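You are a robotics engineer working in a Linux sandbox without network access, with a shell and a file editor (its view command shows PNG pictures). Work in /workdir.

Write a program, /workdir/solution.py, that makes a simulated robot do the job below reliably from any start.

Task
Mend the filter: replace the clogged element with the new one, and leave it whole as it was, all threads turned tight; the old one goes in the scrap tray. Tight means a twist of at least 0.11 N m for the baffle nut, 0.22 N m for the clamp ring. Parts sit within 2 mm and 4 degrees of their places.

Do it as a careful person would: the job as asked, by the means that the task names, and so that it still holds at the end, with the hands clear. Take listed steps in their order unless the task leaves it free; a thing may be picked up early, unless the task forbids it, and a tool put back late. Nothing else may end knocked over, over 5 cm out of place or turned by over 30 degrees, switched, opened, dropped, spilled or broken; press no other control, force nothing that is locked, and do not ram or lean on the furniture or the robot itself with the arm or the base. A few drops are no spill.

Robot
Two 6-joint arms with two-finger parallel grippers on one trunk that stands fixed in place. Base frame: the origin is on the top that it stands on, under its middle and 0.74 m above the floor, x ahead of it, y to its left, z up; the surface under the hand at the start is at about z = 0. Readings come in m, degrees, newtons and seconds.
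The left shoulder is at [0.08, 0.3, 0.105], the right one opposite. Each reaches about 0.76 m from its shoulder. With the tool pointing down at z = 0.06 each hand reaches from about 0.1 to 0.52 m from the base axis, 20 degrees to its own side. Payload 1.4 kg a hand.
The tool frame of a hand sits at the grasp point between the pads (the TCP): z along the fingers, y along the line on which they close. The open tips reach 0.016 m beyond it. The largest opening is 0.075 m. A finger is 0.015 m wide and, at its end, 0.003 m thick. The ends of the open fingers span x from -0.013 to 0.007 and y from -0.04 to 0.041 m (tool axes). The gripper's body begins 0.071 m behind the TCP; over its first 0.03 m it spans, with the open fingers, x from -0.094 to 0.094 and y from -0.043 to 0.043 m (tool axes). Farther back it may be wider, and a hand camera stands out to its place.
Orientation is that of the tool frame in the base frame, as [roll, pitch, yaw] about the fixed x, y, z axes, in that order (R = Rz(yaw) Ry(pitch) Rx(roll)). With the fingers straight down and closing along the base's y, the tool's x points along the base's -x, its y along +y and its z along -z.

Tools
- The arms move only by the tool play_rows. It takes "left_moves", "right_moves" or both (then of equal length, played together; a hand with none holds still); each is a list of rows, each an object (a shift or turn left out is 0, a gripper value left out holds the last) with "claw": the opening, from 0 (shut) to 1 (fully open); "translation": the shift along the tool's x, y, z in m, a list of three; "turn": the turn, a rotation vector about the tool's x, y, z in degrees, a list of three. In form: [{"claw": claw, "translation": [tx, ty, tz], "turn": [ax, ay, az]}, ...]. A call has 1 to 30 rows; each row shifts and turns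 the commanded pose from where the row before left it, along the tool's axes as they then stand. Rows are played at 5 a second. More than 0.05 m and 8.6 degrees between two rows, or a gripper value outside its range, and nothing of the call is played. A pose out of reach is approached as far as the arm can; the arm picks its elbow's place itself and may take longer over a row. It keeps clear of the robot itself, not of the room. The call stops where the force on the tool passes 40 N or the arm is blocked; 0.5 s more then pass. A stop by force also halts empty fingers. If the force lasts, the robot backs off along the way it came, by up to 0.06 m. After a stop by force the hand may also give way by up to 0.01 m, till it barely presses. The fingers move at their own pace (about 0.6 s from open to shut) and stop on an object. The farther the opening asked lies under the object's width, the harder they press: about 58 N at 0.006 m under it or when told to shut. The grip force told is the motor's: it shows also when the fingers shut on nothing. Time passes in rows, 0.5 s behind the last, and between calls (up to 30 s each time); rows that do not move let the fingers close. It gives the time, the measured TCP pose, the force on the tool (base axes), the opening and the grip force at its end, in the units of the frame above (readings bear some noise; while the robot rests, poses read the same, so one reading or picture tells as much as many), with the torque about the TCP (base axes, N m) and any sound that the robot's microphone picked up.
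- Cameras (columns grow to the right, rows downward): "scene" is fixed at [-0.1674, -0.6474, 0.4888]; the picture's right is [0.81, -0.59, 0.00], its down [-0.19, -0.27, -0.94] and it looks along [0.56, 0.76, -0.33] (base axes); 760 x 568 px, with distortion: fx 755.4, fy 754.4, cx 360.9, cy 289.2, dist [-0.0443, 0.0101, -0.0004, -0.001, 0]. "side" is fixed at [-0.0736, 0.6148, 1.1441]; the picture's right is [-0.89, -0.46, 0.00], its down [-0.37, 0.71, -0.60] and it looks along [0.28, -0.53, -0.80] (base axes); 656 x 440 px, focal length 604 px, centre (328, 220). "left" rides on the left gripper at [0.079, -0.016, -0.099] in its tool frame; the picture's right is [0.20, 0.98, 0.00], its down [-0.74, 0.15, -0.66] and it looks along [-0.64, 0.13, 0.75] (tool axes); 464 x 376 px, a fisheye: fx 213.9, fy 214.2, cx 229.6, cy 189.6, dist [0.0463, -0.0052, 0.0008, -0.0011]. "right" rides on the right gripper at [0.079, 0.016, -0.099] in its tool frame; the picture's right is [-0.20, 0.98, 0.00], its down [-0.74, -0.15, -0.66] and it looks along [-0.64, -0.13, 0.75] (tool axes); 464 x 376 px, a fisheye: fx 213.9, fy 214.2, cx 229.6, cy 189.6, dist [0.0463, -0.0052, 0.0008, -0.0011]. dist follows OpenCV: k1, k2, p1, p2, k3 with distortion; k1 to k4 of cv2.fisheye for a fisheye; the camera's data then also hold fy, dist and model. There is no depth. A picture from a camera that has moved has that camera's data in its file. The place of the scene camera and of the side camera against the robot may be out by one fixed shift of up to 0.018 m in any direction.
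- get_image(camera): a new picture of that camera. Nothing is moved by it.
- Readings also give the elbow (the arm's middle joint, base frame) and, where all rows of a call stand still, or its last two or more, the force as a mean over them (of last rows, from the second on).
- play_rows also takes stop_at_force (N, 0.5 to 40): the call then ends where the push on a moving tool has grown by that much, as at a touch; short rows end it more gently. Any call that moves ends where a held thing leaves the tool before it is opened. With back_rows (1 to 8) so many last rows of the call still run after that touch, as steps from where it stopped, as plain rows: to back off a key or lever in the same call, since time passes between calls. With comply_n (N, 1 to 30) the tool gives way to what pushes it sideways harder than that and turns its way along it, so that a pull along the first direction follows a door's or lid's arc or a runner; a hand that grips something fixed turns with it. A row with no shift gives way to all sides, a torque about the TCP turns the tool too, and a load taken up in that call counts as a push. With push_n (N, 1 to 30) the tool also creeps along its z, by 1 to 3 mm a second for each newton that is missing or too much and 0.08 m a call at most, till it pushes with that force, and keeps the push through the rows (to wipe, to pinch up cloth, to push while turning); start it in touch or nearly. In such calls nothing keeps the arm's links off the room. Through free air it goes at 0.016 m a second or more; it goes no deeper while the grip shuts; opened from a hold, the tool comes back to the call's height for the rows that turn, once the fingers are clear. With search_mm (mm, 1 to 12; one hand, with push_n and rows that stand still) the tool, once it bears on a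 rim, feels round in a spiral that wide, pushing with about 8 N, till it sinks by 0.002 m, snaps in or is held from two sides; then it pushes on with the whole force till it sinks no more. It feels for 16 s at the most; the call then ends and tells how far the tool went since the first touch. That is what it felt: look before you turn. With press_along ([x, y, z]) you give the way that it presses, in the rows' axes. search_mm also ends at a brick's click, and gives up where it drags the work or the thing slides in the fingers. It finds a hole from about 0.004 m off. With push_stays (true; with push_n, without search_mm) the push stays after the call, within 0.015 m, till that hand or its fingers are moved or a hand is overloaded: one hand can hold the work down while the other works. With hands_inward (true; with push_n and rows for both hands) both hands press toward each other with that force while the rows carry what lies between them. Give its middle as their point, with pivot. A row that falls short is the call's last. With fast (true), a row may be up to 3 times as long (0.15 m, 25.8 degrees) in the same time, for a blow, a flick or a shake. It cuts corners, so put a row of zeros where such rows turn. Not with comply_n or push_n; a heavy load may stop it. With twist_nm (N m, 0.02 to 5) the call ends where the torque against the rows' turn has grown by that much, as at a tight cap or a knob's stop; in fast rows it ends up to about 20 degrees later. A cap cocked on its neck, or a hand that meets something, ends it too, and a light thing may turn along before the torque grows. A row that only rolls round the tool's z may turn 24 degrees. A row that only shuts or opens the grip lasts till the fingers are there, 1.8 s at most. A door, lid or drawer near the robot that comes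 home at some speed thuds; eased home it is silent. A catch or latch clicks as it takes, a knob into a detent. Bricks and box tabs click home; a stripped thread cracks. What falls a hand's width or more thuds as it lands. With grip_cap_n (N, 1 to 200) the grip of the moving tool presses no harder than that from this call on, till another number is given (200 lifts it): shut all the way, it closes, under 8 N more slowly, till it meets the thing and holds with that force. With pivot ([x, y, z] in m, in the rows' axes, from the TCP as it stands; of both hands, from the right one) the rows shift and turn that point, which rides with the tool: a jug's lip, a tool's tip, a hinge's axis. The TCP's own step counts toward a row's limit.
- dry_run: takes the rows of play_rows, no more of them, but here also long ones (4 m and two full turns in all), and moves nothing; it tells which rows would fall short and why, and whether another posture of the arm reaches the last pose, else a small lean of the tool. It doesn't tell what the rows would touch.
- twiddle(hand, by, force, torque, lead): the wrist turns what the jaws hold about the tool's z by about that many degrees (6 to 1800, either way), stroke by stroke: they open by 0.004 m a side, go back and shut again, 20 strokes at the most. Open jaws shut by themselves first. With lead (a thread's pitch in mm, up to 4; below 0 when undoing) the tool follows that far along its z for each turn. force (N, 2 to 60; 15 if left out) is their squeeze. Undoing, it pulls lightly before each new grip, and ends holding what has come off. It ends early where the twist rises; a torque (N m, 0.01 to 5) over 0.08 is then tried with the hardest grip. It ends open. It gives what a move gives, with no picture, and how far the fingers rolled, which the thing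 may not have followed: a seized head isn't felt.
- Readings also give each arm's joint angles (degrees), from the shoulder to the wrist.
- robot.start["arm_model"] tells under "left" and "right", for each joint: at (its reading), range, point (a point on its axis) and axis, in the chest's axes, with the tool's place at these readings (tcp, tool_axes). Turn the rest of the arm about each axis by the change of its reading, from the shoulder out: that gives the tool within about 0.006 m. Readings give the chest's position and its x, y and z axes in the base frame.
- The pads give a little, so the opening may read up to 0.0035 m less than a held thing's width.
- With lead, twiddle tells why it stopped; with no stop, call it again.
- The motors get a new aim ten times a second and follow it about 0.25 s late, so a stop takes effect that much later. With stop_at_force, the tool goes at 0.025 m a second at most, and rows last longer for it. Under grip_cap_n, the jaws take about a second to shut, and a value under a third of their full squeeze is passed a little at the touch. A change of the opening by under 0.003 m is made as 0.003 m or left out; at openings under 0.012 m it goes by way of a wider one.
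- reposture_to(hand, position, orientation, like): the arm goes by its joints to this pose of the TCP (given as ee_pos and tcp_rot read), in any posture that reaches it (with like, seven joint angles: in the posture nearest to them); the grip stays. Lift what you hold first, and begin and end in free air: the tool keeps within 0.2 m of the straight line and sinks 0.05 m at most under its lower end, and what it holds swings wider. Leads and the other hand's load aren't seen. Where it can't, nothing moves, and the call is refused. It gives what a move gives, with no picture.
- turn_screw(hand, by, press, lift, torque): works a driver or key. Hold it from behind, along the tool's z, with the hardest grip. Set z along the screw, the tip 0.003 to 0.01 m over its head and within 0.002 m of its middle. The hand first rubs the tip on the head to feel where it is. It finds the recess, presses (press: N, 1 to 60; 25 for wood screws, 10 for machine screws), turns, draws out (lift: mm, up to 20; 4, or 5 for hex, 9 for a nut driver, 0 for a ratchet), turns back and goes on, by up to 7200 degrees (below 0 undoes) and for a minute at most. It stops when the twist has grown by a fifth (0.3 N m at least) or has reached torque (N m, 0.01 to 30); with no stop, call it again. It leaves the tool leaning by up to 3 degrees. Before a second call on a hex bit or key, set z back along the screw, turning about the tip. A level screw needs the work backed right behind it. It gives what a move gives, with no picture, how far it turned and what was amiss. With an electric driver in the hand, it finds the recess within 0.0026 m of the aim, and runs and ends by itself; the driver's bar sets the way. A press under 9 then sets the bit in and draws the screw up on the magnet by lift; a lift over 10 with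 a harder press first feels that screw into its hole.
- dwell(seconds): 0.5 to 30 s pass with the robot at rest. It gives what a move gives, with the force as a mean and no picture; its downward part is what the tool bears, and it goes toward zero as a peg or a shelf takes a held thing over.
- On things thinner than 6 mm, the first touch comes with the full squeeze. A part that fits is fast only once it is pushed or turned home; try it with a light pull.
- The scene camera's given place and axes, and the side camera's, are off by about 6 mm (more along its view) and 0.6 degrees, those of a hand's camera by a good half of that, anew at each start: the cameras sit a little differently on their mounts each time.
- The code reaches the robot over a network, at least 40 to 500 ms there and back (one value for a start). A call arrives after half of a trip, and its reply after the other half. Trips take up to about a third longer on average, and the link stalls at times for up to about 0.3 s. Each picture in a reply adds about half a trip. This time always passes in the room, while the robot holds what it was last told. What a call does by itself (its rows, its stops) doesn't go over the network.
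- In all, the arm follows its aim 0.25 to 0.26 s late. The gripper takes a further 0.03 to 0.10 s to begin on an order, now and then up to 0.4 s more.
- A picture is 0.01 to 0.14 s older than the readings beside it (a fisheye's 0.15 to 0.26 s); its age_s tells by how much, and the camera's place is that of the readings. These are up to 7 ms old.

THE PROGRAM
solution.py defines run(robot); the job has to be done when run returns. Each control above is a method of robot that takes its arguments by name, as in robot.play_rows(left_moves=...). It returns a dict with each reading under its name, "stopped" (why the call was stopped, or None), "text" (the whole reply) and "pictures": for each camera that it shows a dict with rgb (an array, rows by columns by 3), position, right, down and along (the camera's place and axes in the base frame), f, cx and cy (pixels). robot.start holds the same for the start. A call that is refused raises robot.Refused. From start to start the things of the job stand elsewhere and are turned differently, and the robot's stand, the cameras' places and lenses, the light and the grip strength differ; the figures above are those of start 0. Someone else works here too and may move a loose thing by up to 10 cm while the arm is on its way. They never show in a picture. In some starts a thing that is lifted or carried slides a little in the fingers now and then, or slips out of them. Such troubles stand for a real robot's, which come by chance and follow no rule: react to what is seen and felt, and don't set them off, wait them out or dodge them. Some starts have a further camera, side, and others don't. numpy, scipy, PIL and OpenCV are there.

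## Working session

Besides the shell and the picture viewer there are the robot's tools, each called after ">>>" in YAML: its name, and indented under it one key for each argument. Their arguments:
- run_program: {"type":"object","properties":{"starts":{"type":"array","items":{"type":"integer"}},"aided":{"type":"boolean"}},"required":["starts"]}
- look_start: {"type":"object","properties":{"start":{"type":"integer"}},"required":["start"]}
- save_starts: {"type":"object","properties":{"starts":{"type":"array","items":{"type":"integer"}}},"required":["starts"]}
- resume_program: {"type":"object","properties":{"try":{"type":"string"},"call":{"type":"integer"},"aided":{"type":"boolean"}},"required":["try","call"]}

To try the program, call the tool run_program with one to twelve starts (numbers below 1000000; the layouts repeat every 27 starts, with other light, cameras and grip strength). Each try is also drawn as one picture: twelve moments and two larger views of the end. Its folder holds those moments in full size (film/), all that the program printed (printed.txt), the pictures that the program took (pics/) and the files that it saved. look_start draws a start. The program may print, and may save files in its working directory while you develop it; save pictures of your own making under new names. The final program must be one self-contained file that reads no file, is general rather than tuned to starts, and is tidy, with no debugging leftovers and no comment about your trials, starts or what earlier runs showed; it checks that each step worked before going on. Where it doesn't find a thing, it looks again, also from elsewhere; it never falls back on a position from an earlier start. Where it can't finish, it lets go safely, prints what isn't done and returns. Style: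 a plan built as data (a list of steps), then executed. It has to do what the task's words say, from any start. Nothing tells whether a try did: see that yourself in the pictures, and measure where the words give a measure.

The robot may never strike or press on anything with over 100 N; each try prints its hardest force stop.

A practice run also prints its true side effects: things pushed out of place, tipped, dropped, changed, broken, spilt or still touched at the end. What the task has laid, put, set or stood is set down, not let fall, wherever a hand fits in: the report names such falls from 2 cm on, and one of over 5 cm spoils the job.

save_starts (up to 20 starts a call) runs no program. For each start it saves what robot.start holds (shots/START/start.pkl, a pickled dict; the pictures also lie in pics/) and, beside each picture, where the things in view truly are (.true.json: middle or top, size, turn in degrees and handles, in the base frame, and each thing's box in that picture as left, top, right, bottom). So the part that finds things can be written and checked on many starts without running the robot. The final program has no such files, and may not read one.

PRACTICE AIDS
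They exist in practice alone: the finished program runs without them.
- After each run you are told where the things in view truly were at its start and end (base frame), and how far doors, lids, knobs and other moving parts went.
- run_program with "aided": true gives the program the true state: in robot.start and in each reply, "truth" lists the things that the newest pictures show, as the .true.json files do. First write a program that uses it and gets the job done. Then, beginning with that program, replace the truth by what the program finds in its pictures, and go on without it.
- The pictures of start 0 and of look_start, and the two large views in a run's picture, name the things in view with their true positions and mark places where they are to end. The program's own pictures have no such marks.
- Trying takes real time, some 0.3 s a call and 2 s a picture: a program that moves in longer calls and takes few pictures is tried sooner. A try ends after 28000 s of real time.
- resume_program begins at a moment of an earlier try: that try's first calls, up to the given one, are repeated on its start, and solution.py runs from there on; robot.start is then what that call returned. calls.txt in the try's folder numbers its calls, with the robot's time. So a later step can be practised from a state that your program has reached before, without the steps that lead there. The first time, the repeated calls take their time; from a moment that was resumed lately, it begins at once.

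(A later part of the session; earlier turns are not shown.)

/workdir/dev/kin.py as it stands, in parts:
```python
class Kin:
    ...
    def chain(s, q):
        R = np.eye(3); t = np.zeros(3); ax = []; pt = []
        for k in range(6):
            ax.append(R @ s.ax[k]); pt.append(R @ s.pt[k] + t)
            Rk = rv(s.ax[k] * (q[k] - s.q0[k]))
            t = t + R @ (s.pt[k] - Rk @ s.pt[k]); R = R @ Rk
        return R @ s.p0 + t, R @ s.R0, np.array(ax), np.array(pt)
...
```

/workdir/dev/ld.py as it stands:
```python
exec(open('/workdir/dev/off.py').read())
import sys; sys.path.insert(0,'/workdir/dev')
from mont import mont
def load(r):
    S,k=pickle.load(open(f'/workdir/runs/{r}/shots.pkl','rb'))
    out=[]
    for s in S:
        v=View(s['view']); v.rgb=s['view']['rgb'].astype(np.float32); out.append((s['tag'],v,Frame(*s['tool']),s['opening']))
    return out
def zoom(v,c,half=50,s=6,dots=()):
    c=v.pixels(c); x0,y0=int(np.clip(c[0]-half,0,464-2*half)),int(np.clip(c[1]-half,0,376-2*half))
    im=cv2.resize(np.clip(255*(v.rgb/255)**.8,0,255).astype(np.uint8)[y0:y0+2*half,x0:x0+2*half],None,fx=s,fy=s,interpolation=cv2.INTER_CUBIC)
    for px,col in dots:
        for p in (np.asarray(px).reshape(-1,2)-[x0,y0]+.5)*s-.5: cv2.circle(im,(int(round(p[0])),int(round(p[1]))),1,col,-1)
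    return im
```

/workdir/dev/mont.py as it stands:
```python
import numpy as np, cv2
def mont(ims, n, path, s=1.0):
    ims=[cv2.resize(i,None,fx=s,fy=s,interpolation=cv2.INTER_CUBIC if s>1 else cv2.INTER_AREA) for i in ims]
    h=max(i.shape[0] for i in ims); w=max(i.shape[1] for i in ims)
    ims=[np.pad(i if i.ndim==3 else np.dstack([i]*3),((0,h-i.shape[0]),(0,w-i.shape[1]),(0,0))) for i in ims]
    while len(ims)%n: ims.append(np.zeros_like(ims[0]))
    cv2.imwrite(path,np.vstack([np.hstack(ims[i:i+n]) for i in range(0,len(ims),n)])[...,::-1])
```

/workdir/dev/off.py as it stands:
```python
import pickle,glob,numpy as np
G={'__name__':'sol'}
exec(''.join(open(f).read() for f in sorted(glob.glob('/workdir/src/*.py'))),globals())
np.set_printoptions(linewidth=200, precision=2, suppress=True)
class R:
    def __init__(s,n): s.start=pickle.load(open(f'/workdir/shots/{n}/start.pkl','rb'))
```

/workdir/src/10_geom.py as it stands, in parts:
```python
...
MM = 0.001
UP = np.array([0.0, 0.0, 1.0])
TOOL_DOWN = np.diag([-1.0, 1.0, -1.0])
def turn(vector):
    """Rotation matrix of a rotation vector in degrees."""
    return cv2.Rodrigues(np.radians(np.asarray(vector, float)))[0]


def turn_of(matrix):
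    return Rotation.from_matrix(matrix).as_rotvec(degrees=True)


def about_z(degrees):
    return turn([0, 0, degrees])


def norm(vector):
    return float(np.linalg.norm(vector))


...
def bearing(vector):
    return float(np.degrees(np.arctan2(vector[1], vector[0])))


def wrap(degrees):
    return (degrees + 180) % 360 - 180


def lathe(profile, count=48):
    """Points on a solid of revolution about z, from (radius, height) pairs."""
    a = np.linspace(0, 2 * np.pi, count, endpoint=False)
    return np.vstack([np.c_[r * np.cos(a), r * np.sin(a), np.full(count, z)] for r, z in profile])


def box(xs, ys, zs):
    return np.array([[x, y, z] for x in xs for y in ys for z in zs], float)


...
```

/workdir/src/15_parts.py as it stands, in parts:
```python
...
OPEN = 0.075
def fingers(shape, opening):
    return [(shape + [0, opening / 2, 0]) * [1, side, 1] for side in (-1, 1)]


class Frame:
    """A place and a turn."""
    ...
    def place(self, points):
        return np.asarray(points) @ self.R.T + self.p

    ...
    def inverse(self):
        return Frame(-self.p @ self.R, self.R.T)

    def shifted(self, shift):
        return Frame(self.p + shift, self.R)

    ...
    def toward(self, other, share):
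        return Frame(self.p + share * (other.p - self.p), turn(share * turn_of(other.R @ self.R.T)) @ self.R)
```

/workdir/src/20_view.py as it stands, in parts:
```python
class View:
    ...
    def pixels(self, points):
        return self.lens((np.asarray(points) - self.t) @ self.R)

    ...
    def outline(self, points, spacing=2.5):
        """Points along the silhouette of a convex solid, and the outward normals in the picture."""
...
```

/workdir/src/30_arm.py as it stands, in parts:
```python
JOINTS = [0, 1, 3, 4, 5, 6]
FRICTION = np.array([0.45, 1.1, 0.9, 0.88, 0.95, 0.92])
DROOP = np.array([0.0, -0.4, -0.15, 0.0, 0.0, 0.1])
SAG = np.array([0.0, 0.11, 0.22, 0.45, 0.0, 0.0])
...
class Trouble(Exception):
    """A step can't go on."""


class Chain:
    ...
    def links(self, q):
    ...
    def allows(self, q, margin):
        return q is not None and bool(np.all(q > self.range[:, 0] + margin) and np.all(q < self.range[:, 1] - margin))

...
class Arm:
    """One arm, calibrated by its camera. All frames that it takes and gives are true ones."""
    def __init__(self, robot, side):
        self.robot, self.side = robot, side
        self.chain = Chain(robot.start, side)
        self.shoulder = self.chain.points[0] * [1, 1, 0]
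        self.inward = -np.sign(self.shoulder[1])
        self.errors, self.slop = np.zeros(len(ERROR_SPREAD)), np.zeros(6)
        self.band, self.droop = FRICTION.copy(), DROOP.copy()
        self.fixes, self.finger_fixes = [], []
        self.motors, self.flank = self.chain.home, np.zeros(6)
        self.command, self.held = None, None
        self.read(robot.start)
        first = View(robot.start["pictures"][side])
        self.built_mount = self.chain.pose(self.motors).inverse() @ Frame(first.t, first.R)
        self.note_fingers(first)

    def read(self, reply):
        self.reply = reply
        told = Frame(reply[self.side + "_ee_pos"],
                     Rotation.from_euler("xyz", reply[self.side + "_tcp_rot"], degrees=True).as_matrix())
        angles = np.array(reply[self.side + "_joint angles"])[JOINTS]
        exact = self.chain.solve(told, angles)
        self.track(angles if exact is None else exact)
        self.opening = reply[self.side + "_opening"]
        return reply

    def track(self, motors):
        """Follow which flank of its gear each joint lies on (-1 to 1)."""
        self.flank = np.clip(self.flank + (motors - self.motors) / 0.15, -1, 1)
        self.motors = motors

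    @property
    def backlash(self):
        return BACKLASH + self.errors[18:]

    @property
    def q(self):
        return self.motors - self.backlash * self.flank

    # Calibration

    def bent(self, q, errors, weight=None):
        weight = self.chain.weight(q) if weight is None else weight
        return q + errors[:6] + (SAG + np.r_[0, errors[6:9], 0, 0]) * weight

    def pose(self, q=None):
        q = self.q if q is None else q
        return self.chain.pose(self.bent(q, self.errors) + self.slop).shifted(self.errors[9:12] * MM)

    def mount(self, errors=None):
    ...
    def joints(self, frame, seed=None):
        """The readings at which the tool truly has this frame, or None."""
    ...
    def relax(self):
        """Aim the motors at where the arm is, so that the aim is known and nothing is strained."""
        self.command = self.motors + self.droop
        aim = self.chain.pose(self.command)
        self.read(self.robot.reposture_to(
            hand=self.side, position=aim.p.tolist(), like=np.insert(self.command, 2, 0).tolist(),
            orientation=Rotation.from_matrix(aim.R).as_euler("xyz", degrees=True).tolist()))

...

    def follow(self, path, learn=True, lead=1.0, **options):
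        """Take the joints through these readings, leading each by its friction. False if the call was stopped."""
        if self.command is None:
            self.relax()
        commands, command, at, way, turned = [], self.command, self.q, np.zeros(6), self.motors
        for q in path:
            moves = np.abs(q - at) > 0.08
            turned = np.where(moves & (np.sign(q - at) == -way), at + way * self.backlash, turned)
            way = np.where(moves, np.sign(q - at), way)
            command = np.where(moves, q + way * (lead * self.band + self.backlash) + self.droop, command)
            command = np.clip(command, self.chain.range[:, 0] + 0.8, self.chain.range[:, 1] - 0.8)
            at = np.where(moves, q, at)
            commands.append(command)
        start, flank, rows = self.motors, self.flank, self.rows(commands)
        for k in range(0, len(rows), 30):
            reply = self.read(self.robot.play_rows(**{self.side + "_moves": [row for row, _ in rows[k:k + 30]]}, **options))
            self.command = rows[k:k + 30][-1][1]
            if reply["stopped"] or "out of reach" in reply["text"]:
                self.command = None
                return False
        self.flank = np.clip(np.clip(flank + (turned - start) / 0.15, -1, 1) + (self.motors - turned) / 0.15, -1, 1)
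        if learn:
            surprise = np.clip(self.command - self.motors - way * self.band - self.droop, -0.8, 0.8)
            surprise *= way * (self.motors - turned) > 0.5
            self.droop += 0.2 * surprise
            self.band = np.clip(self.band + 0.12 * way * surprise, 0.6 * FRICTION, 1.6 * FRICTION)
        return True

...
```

View /workdir/v/m.png

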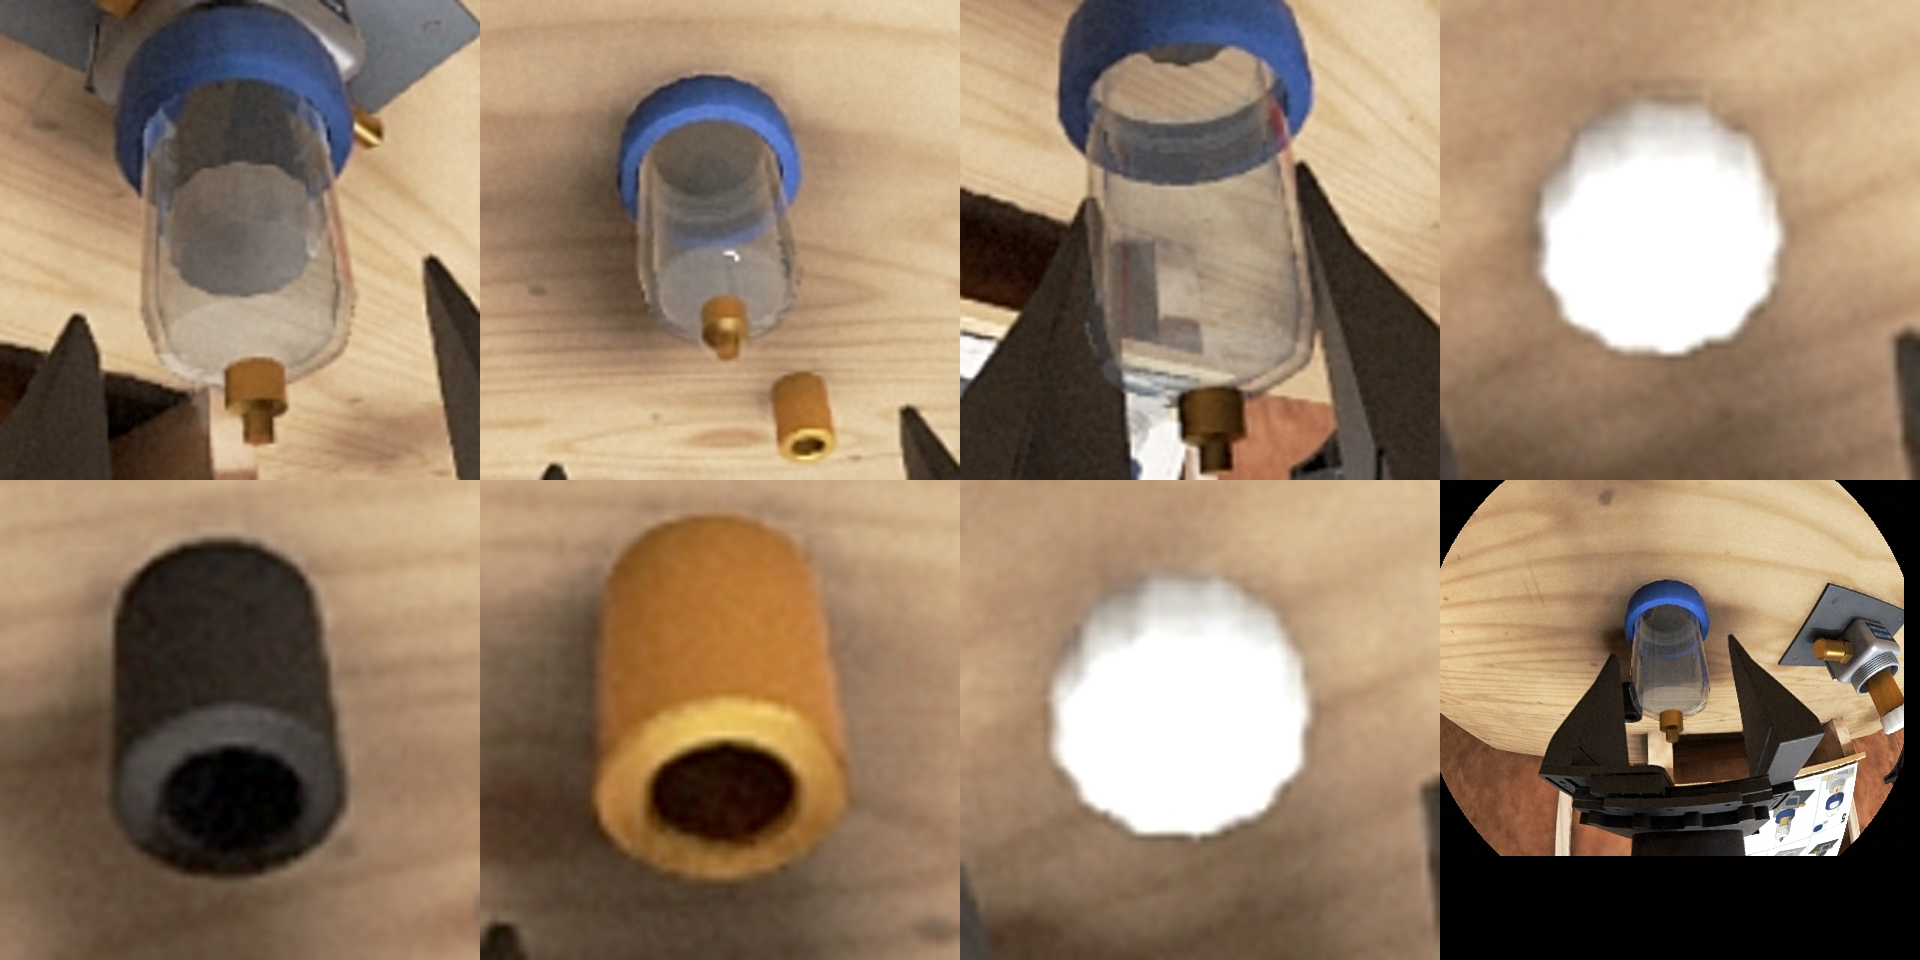

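```bash
cd /workdir && python3 - <<'EOF'
exec(open('dev/ld.py').read())
A=load('011_start0');E=load('010_start0')
print([s[0] for s in E])
g=lambda L,t,k=0:[s for s in L if s[0]==t][k][1]
ims=[]
F=np.array([.26,-.05,0])
for v in (g(A,'pre'),g(A,'held'),E[-1][1],E[-2][1]):
    dots=[]
    for prof,col in (([(5,132),(5,139)],(0,255,0)),([(2.3,139),(2.3,145)],(255,0,255)),([(21.6,57),(21.6,124),(16,130),(5,132)],(0,255,255))):
        p,_=v.outline(lathe(prof)*MM+F,1.5); dots.append((v.pixels(p),col))
    ims.append(zoom(v,F+[0,0,.13],40,6,dots))
mont(ims,4,'v/m.png')
D=pickle.load(open('runs/021_start0/dry.pkl','rb'))
import collections
print(collections.Counter([t[:110] for q,t in D]).most_common(6))
EOF
```

```text
['', '', '', '', '', '', '', 'above', 'ring', 'off', 'up', 'up']
[('every row is in reach', 99), ("right hand would fall short: row 1 (row 1: the arm would meet the robot's body; short by 0.006 m and 1.0 degre", 2), ("right hand would fall short: row 1 (row 1: the arm would meet the robot's body; short by 0.18 m and 56.0 degre", 1), ("right hand would fall short: row 1 (row 1: the arm would meet the robot's body; short by 0.151 m and 34.0 degr", 1), ("right hand would fall short: row 1 (row 1: the arm would meet the robot's body; short by 0.045 m and 22.0 degr", 1), ("right hand would fall short: row 1 (row 1: the arm would meet the robot's body; short by 0.037 m and 17.0 degr", 1)]
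```

View /workdir/v/m.png

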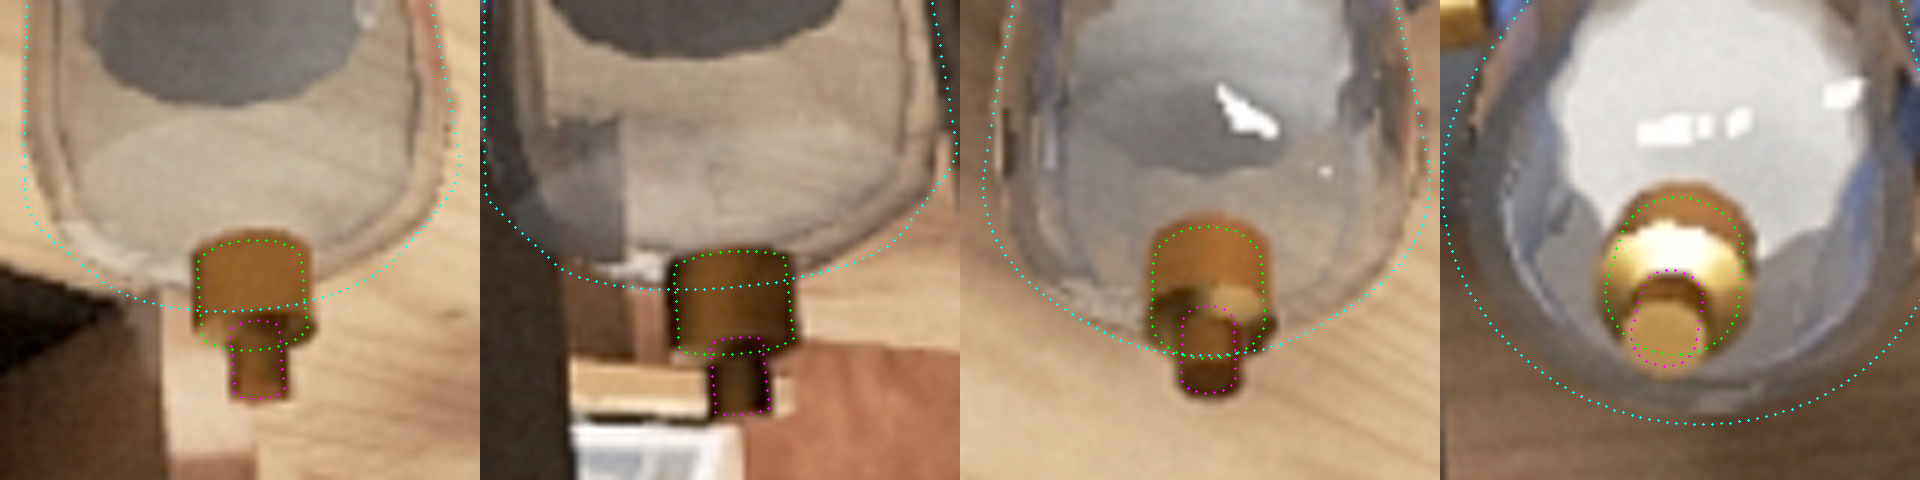

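```bash
cd /workdir && cp -r src src_old && python3 - <<'EOF'
s=open('src/30_arm.py').read()
s=s.replace("FRICTION = np.array([0.45, 1.1, 0.9, 0.88, 0.95, 0.92])","FRICTION = np.array([0.41, 0.93, 0.88, 0.63, 0.77, 0.86])")
s=s.replace("DROOP = np.array([0.0, -0.4, -0.15, 0.0, 0.0, 0.1])","DROOP = np.array([0.0, -0.27, -0.21, 0.0, 0.0, 0.0])")
s=s.replace('''    """A step can't go on."""
''','''    """A step can't go on as it is."""


class Dropped(Trouble):
    """The held part has left the fingers."""
''')
s=s.replace('''        self.shoulder = self.chain.points[0] * [1, 1, 0]
        self.inward = -np.sign(self.shoulder[1])
''','''        self.inward = -np.sign(self.chain.points[0, 1])
''')
s=s.replace("self.command, self.held = None, None","self.command, self.hold = None, None")
s=s.replace('''        self.opening = reply[self.side + "_opening"]
        return reply
''','''        self.opening = reply[self.side + "_opening"]
        if self.hold and ("left the tool" in (reply["stopped"] or "") or self.opening < self.hold.opening - 5 * MM):
            part, self.hold, self.command = self.hold.part, None, None
            raise Dropped("the %s slipped out of the fingers" % part.name)
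        return reply
''')
s=s.replace('''    @property
    def backlash(self):''','''    @property
    def shoulder(self):
        return (self.chain.points[0] + self.errors[9:12] * MM) * [1, 1, 0]

    @property
    def backlash(self):''')
s=s.replace('''    def pose(self, q=None):
        q = self.q if q is None else q
        return self.chain.pose(self.bent(q, self.errors) + self.slop).shifted(self.errors[9:12] * MM)
''','''    def skeleton(self, q):
        """The tool's true frame and the true places of the joints."""
        tool, _, points = self.chain.links(self.bent(q, self.errors) + self.slop)
        return tool.shifted(self.errors[9:12] * MM), points + self.errors[9:12] * MM

    def pose(self, q=None):
        return self.skeleton(self.q if q is None else q)[0]
''')
a=s.index("    def follow(self")
s=s[:a]+'''    def follow(self, path, free=True):
        """Take the joints through these readings, leading each by its friction.

        A free move, in which nothing is touched, comes to rest and teaches the friction.
        """
        if self.command is None:
            self.relax()
        commands, command, at, way, turned = [], self.command, self.q, np.zeros(6), self.motors
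        for q in path:
            moves = np.abs(q - at) > 0.08
            turned = np.where(moves & (np.sign(q - at) == -way), at + way * self.backlash, turned)
            way = np.where(moves, np.sign(q - at), way)
            command = np.where(moves, q + way * (self.band + self.backlash) + self.droop, command)
            command = np.clip(command, self.chain.range[:, 0] + 0.8, self.chain.range[:, 1] - 0.8)
            at = np.where(moves, q, at)
            commands.append(command)
        start, flank, rows = self.motors, self.flank, self.rows(commands + [command] * (3 if free else 1))
        for k in range(0, len(rows), 30):
            self.command = rows[k:k + 30][-1][1]
            reply = self.read(self.robot.play_rows(**{self.side + "_moves": [row for row, _ in rows[k:k + 30]]}))
            if reply["stopped"] or "out of reach" in reply["text"]:
                self.command = None
                raise Trouble("the %s arm was held up (%s)" % (self.side, reply["stopped"] or "out of reach"))
        self.flank = np.clip(np.clip(flank + (turned - start) / 0.15, -1, 1) + (self.motors - turned) / 0.15, -1, 1)
        if free:
            if np.abs(self.q - at).max() > 3:
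                self.command = None
                raise Trouble("the %s arm fell short of its aim" % self.side)
            surprise = np.clip(self.command - self.motors - way * self.band - self.droop, -0.8, 0.8)
            surprise *= way * (self.motors - turned) > 0.5
            self.droop += 0.2 * surprise
            self.band = np.clip(self.band + 0.12 * way * surprise, 0.6 * FRICTION, 1.8 * FRICTION)

    def may_follow(self, path):
        """Ask the robot whether it would keep clear of itself on this path."""
        if self.command is None:
            self.relax()
        marks = np.unique(np.linspace(0, len(path) - 1, 28).round().astype(int))
        frames = [self.chain.pose(q) for q in [self.command] + [path[k] for k in marks]]
        steps = [before.inverse() @ after for before, after in zip(frames, frames[1:])]
        rows = [{"translation": step.p.tolist(), "turn": turn_of(step.R).tolist()} for step in steps]
        return "every row is in reach" in self.robot.dry_run(**{self.side + "_moves": rows})["text"]

    def reach(self, frame, seed=None, margin=2.0):
        """The readings for a frame, with the elbow up and so far within the joints' ranges, or None."""
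        if seed is None:
            seed = np.array([bearing(frame.p - self.shoulder), 25, 85, 60, 90, 0])
            seed[5] = wrap(seed[0] - bearing(np.cross(frame.R[:, 1], UP)))
        q = self.joints(frame, seed)
        return q if self.chain.allows(q, margin) else None

    def path_through(self, frames):
        path, q = [], self.q
        for frame in frames:
            q = self.reach(frame, q, 0.5)
            if q is None:
                raise Trouble("a pose is out of the %s arm's reach" % self.side)
            path.append(q)
        return path

    def line(self, goal, step=0.006, free=True):
        here = self.pose()
        count = int(max(norm(goal.p - here.p) / step, norm(turn_of(goal.R @ here.R.T)) / 6)) + 1
        self.follow(self.path_through([here.toward(goal, k / count) for k in range(1, count + 1)]), free)

    def settle(self, goal, within=0.7 * MM):
        """Trim till the tool rests on the goal."""
        for _ in range(4):
            if norm(self.pose().p - goal.p) < within and norm(turn_of(self.pose().R @ goal.R.T)) < 1:
                break
            self.line(goal)

    def claw(self, opening, force=40):
        row = {"claw": float(np.clip(opening / OPEN, 0, 1))}
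        self.read(self.robot.play_rows(**{self.side + "_moves": [row]}, grip_cap_n=force))

    def stance(self, point, lean=0.0, roll=0.0, offset=(0, 0, 0)):
        """The tool's frame when its own point at this offset lies on a point of the room.

        The fingers point down, lean away from the shoulder, and the whole is then rolled about the upright.
        """
        R = about_z(bearing(point - self.shoulder) + roll) @ turn([0, -lean, 0]) @ TOOL_DOWN
        return Frame(point - R @ offset, R)

    def around(self, radius, heading, z):
        """A point so far from the shoulder, at a heading counted towards the other arm."""
        return self.shoulder + about_z(heading * self.inward) @ [radius, 0, z]


'''
open('src/30_arm.py','w').write(s)
EOF
python3 - <<'EOF'
exec(open('/workdir/dev/off.py').read())
a=Arm(R(0),'right')
for roll in (-90,-40,0,40,90):
    f=a.stance(np.array([.26,-.05,.1]),10,roll); print(roll,a.joints(f,a.reach(a.stance(np.array([.26,-.05,.1]),10,0))),a.reach(f), bearing(np.cross(f.R[:,1],UP)))
print(a.chain.links(a.q)[2], a.pose().p)
EOF
```

```text
-90 [48.78  9.87 96.47 71.32 99.99 87.39] [48.78  9.87 96.47 71.32 99.99 87.39] -38.64583094671878
-40 [49.75 10.14 96.24 63.73 96.19 37.97] [49.75 10.14 96.24 63.73 96.19 37.97] 11.35416905328122
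0 [51.35 10.26 96.18 61.51 90.   -0.  ] [51.35 10.26 96.18 61.51 90.   -0.  ] 51.35416905328122
40 [ 52.95  10.15  96.23  63.74  83.81 -37.98] [ 52.95  10.15  96.23  63.73  83.81 -37.98] 91.35416905328123
90 [ 53.92   9.88  96.46  71.32  80.01 -87.39] [ 53.92   9.88  96.46  71.32  80.01 -87.39] 141.35416905328123
[[ 0.06 -0.3   0.06]
 [ 0.08 -0.3   0.1 ]
 [ 0.2  -0.3   0.34]
 [ 0.45 -0.3   0.36]
 [ 0.49 -0.3   0.29]
 [ 0.44 -0.3   0.25]] [ 0.39 -0.29  0.11]
```

```bash
cd /workdir && cat > src/40_bench.py <<'EOF'
def finger_balls():
    """Spheres (x, y, z, radius) that fill the finger on the +y side of a shut gripper."""
    balls = []
    for z in (14.5, 8, 1, -7, -15, -24, -34, -45, -56):
        back, thick = np.interp(-z, [-16, 24, 62], [-5.6, -38, -84]), np.interp(-z, [-16, 24, 62], [3, 9, 22])
        balls += [[x, thick / 2, z, thick / 2] for x in np.linspace(back + thick / 3, 7 - thick / 3, int(2.5 - back / 12))]
    return np.array(balls) * MM


FINGER_BALLS = finger_balls()
HAND_BALLS = np.vstack([np.c_[box(np.linspace(-84, 2, 6), np.linspace(-55, 55, 7), [-73, -88]), [11] * 84],
                        [[-44, 0, -120, 40], [-44, 0, -155, 40], [15, 0, -122, 14], [45, 0, -115, 14]]]) * MM


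class Solid:
    """A box of these half sizes, or a cylinder about z of this radius and half height."""

    def __init__(self, frame, *half):
        self.frame, self.half = frame, np.array(half, float)

    def distance(self, points):
        local = self.frame.local(points)
        if len(self.half) == 2:
            local = np.stack([np.hypot(local[..., 0], local[..., 1]), local[..., 2]], -1)
        out = np.abs(local) - self.half
        return np.linalg.norm(np.maximum(out, 0), axis=-1) + np.minimum(out.max(-1), 0)

    def corners(self):
        if len(self.half) == 2:
            return self.frame.place(lathe([(self.half[0], s * self.half[1]) for s in (-1, 1)], 16))
        return self.frame.place(box(*[(-h, h) for h in self.half]))


def solids_on(frame, shapes):
    """Solids from (middle, half sizes) in mm, in a frame."""
    return [Solid(frame @ Frame(np.array(middle) * MM), *np.array(half) * MM) for middle, half in shapes]


def from_line(points, start, end):
    share = np.clip((points - start) @ (end - start) / norm(end - start) ** 2, 0, 1)
    return np.linalg.norm(points - start - share[..., None] * (end - start), axis=-1)


def hand_balls(arm, opening):
    """Spheres that fill the hand, in the tool's frame."""
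    camera = [np.r_[arm.built_mount.p + [5 * MM, 0, -7 * MM], 22 * MM]]
    return np.vstack([(FINGER_BALLS + [0, opening / 2, 0, 0]) * [1, side, 1, 1] for side in (-1, 1)] + [HAND_BALLS, camera])
EOF
python3 - <<'EOF'
exec(open('/workdir/dev/off.py').read())
a=Arm(R(0),'right')
D=pickle.load(open('runs/021_start0/dry.pkl','rb'))
B=hand_balls(a,.075); print(len(B))
out=[]
import re
for q,t in D:
    tool,_,pts=a.chain.links(q); P=tool.place(B[:,:3])
    d1=(from_line(P,pts[0]*[1,1,0],pts[1])-B[:,3]).min(); d2=(from_line(P,pts[1],pts[2])-B[:,3]).min(); d3=(from_line(P,np.array([-.03,0,0]),np.array([-.1,0,.4]))-B[:,3]).min()
    m=re.search(r'short by ([\d.]+)',t)
    out.append((min(d1,d2,d3),d1,d2,d3,float(m.group(1)) if m else 0))
out=np.array(sorted(out))*1e3
print(out[(out[:,0]>40)&(out[:,0]<105)].round(0))
EOF
```

```text
177
[[ 40.  56.  40. 122.  52.]
 [ 41.  41.  41. 131.  31.]
 [ 42. 170. 165.  42.  10.]
 [ 42.  42.  54. 199.  81.]
 [ 44. 113. 113.  44.   8.]
 [ 44.  49.  44. 142.   0.]
 [ 44.  44.  44. 223.   7.]
 [ 44. 128. 128.  44.  23.]
 [ 44. 133. 131.  44.   6.]
 [ 46. 191. 183.  46.  32.]
 [ 46.  46.  46. 233.   0.]
 [ 46.  46.  47.  68. 180.]
 [ 52.  52.  52. 101.  67.]
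 [ 55.  55.  55. 103.  41.]
 [ 55.  60.  55. 147.   0.]
 [ 56. 137. 137.  56.  25.]
 [ 57. 106.  94.  57.   0.]
 [ 57.  57.  57.  58.   0.]
 [ 60.  60.  60. 158.   0.]
 [ 61.  61.  61. 141.  28.]
 [ 61. 109. 109.  61.   0.]
 [ 61. 121. 121.  61.   8.]
 [ 64.  64.  64. 119.   0.]
 [ 64. 111.  64.  67.   0.]
 [ 64.  68.  64.  87.  66.]
 [ 66.  66.  66. 276.   0.]
 [ 67. 145. 123.  67.   0.]
 [ 68. 110. 110.  68.   0.]
 [ 71.  71.  71. 112.   0.]
 [ 72. 105. 105.  72.   0.]
 [ 73.  73.  73. 286.   0.]
 [ 73.  73.  73. 258.   0.]
 [ 73.  73.  73. 120.   0.]
 [ 75. 118. 118.  75.   6.]
 [ 76.  83.  76. 128.  22.]
 [ 76.  76.  76.  89.  69.]
 [ 77. 157. 147.  77.   0.]
 [ 77.  77.  77. 135.   0.]
 [ 78.  78.  78. 304.   0.]
 [ 78.  78.  78. 272.   0.]
 [ 80.  80.  80. 104.   0.]
 [ 81.  81.  81.  96.   0.]
 [ 81.  81.  81. 272.   0.]
 [ 82.  85.  82.  84.   0.]
 [ 82.  83.  82. 167.   0.]
 [ 83. 143.  83. 197.   0.]
 [ 83.  83.  83. 117.   0.]
 [ 84. 105.  84. 346.   0.]
 [ 85.  86.  85. 181.   0.]
 [ 86.  86.  86. 182.   0.]
 [ 86. 115. 115.  86.   0.]
 [ 86.  86.  86. 192.   0.]
 [ 88.  88.  88. 106.   0.]
 [ 88.  88.  88. 258.   0.]
 [ 88.  88.  88. 118.   0.]
 [ 88.  88.  88. 202.   0.]
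 [ 91. 113. 112.  91.   0.]
 [ 92.  92.  92. 301.   0.]
 [ 93.  93.  93. 200.   0.]
 [ 97. 112.  97. 165.   0.]
 [ 97.  97.  97. 212.   0.]
 [ 97. 129.  97. 108.   0.]
 [ 98. 140.  98. 359.   0.]
 [ 98.  98.  98. 125.   0.]
 [103. 141. 138. 103.   0.]
 [104. 104. 104. 250.   0.]
 [104. 121. 104. 337.   0.]
 [104. 104. 104. 287.   0.]
 [104. 180. 104. 346.   0.]
 [105. 105. 105. 195.   0.]
 [105. 105. 105. 336.   0.]]
```

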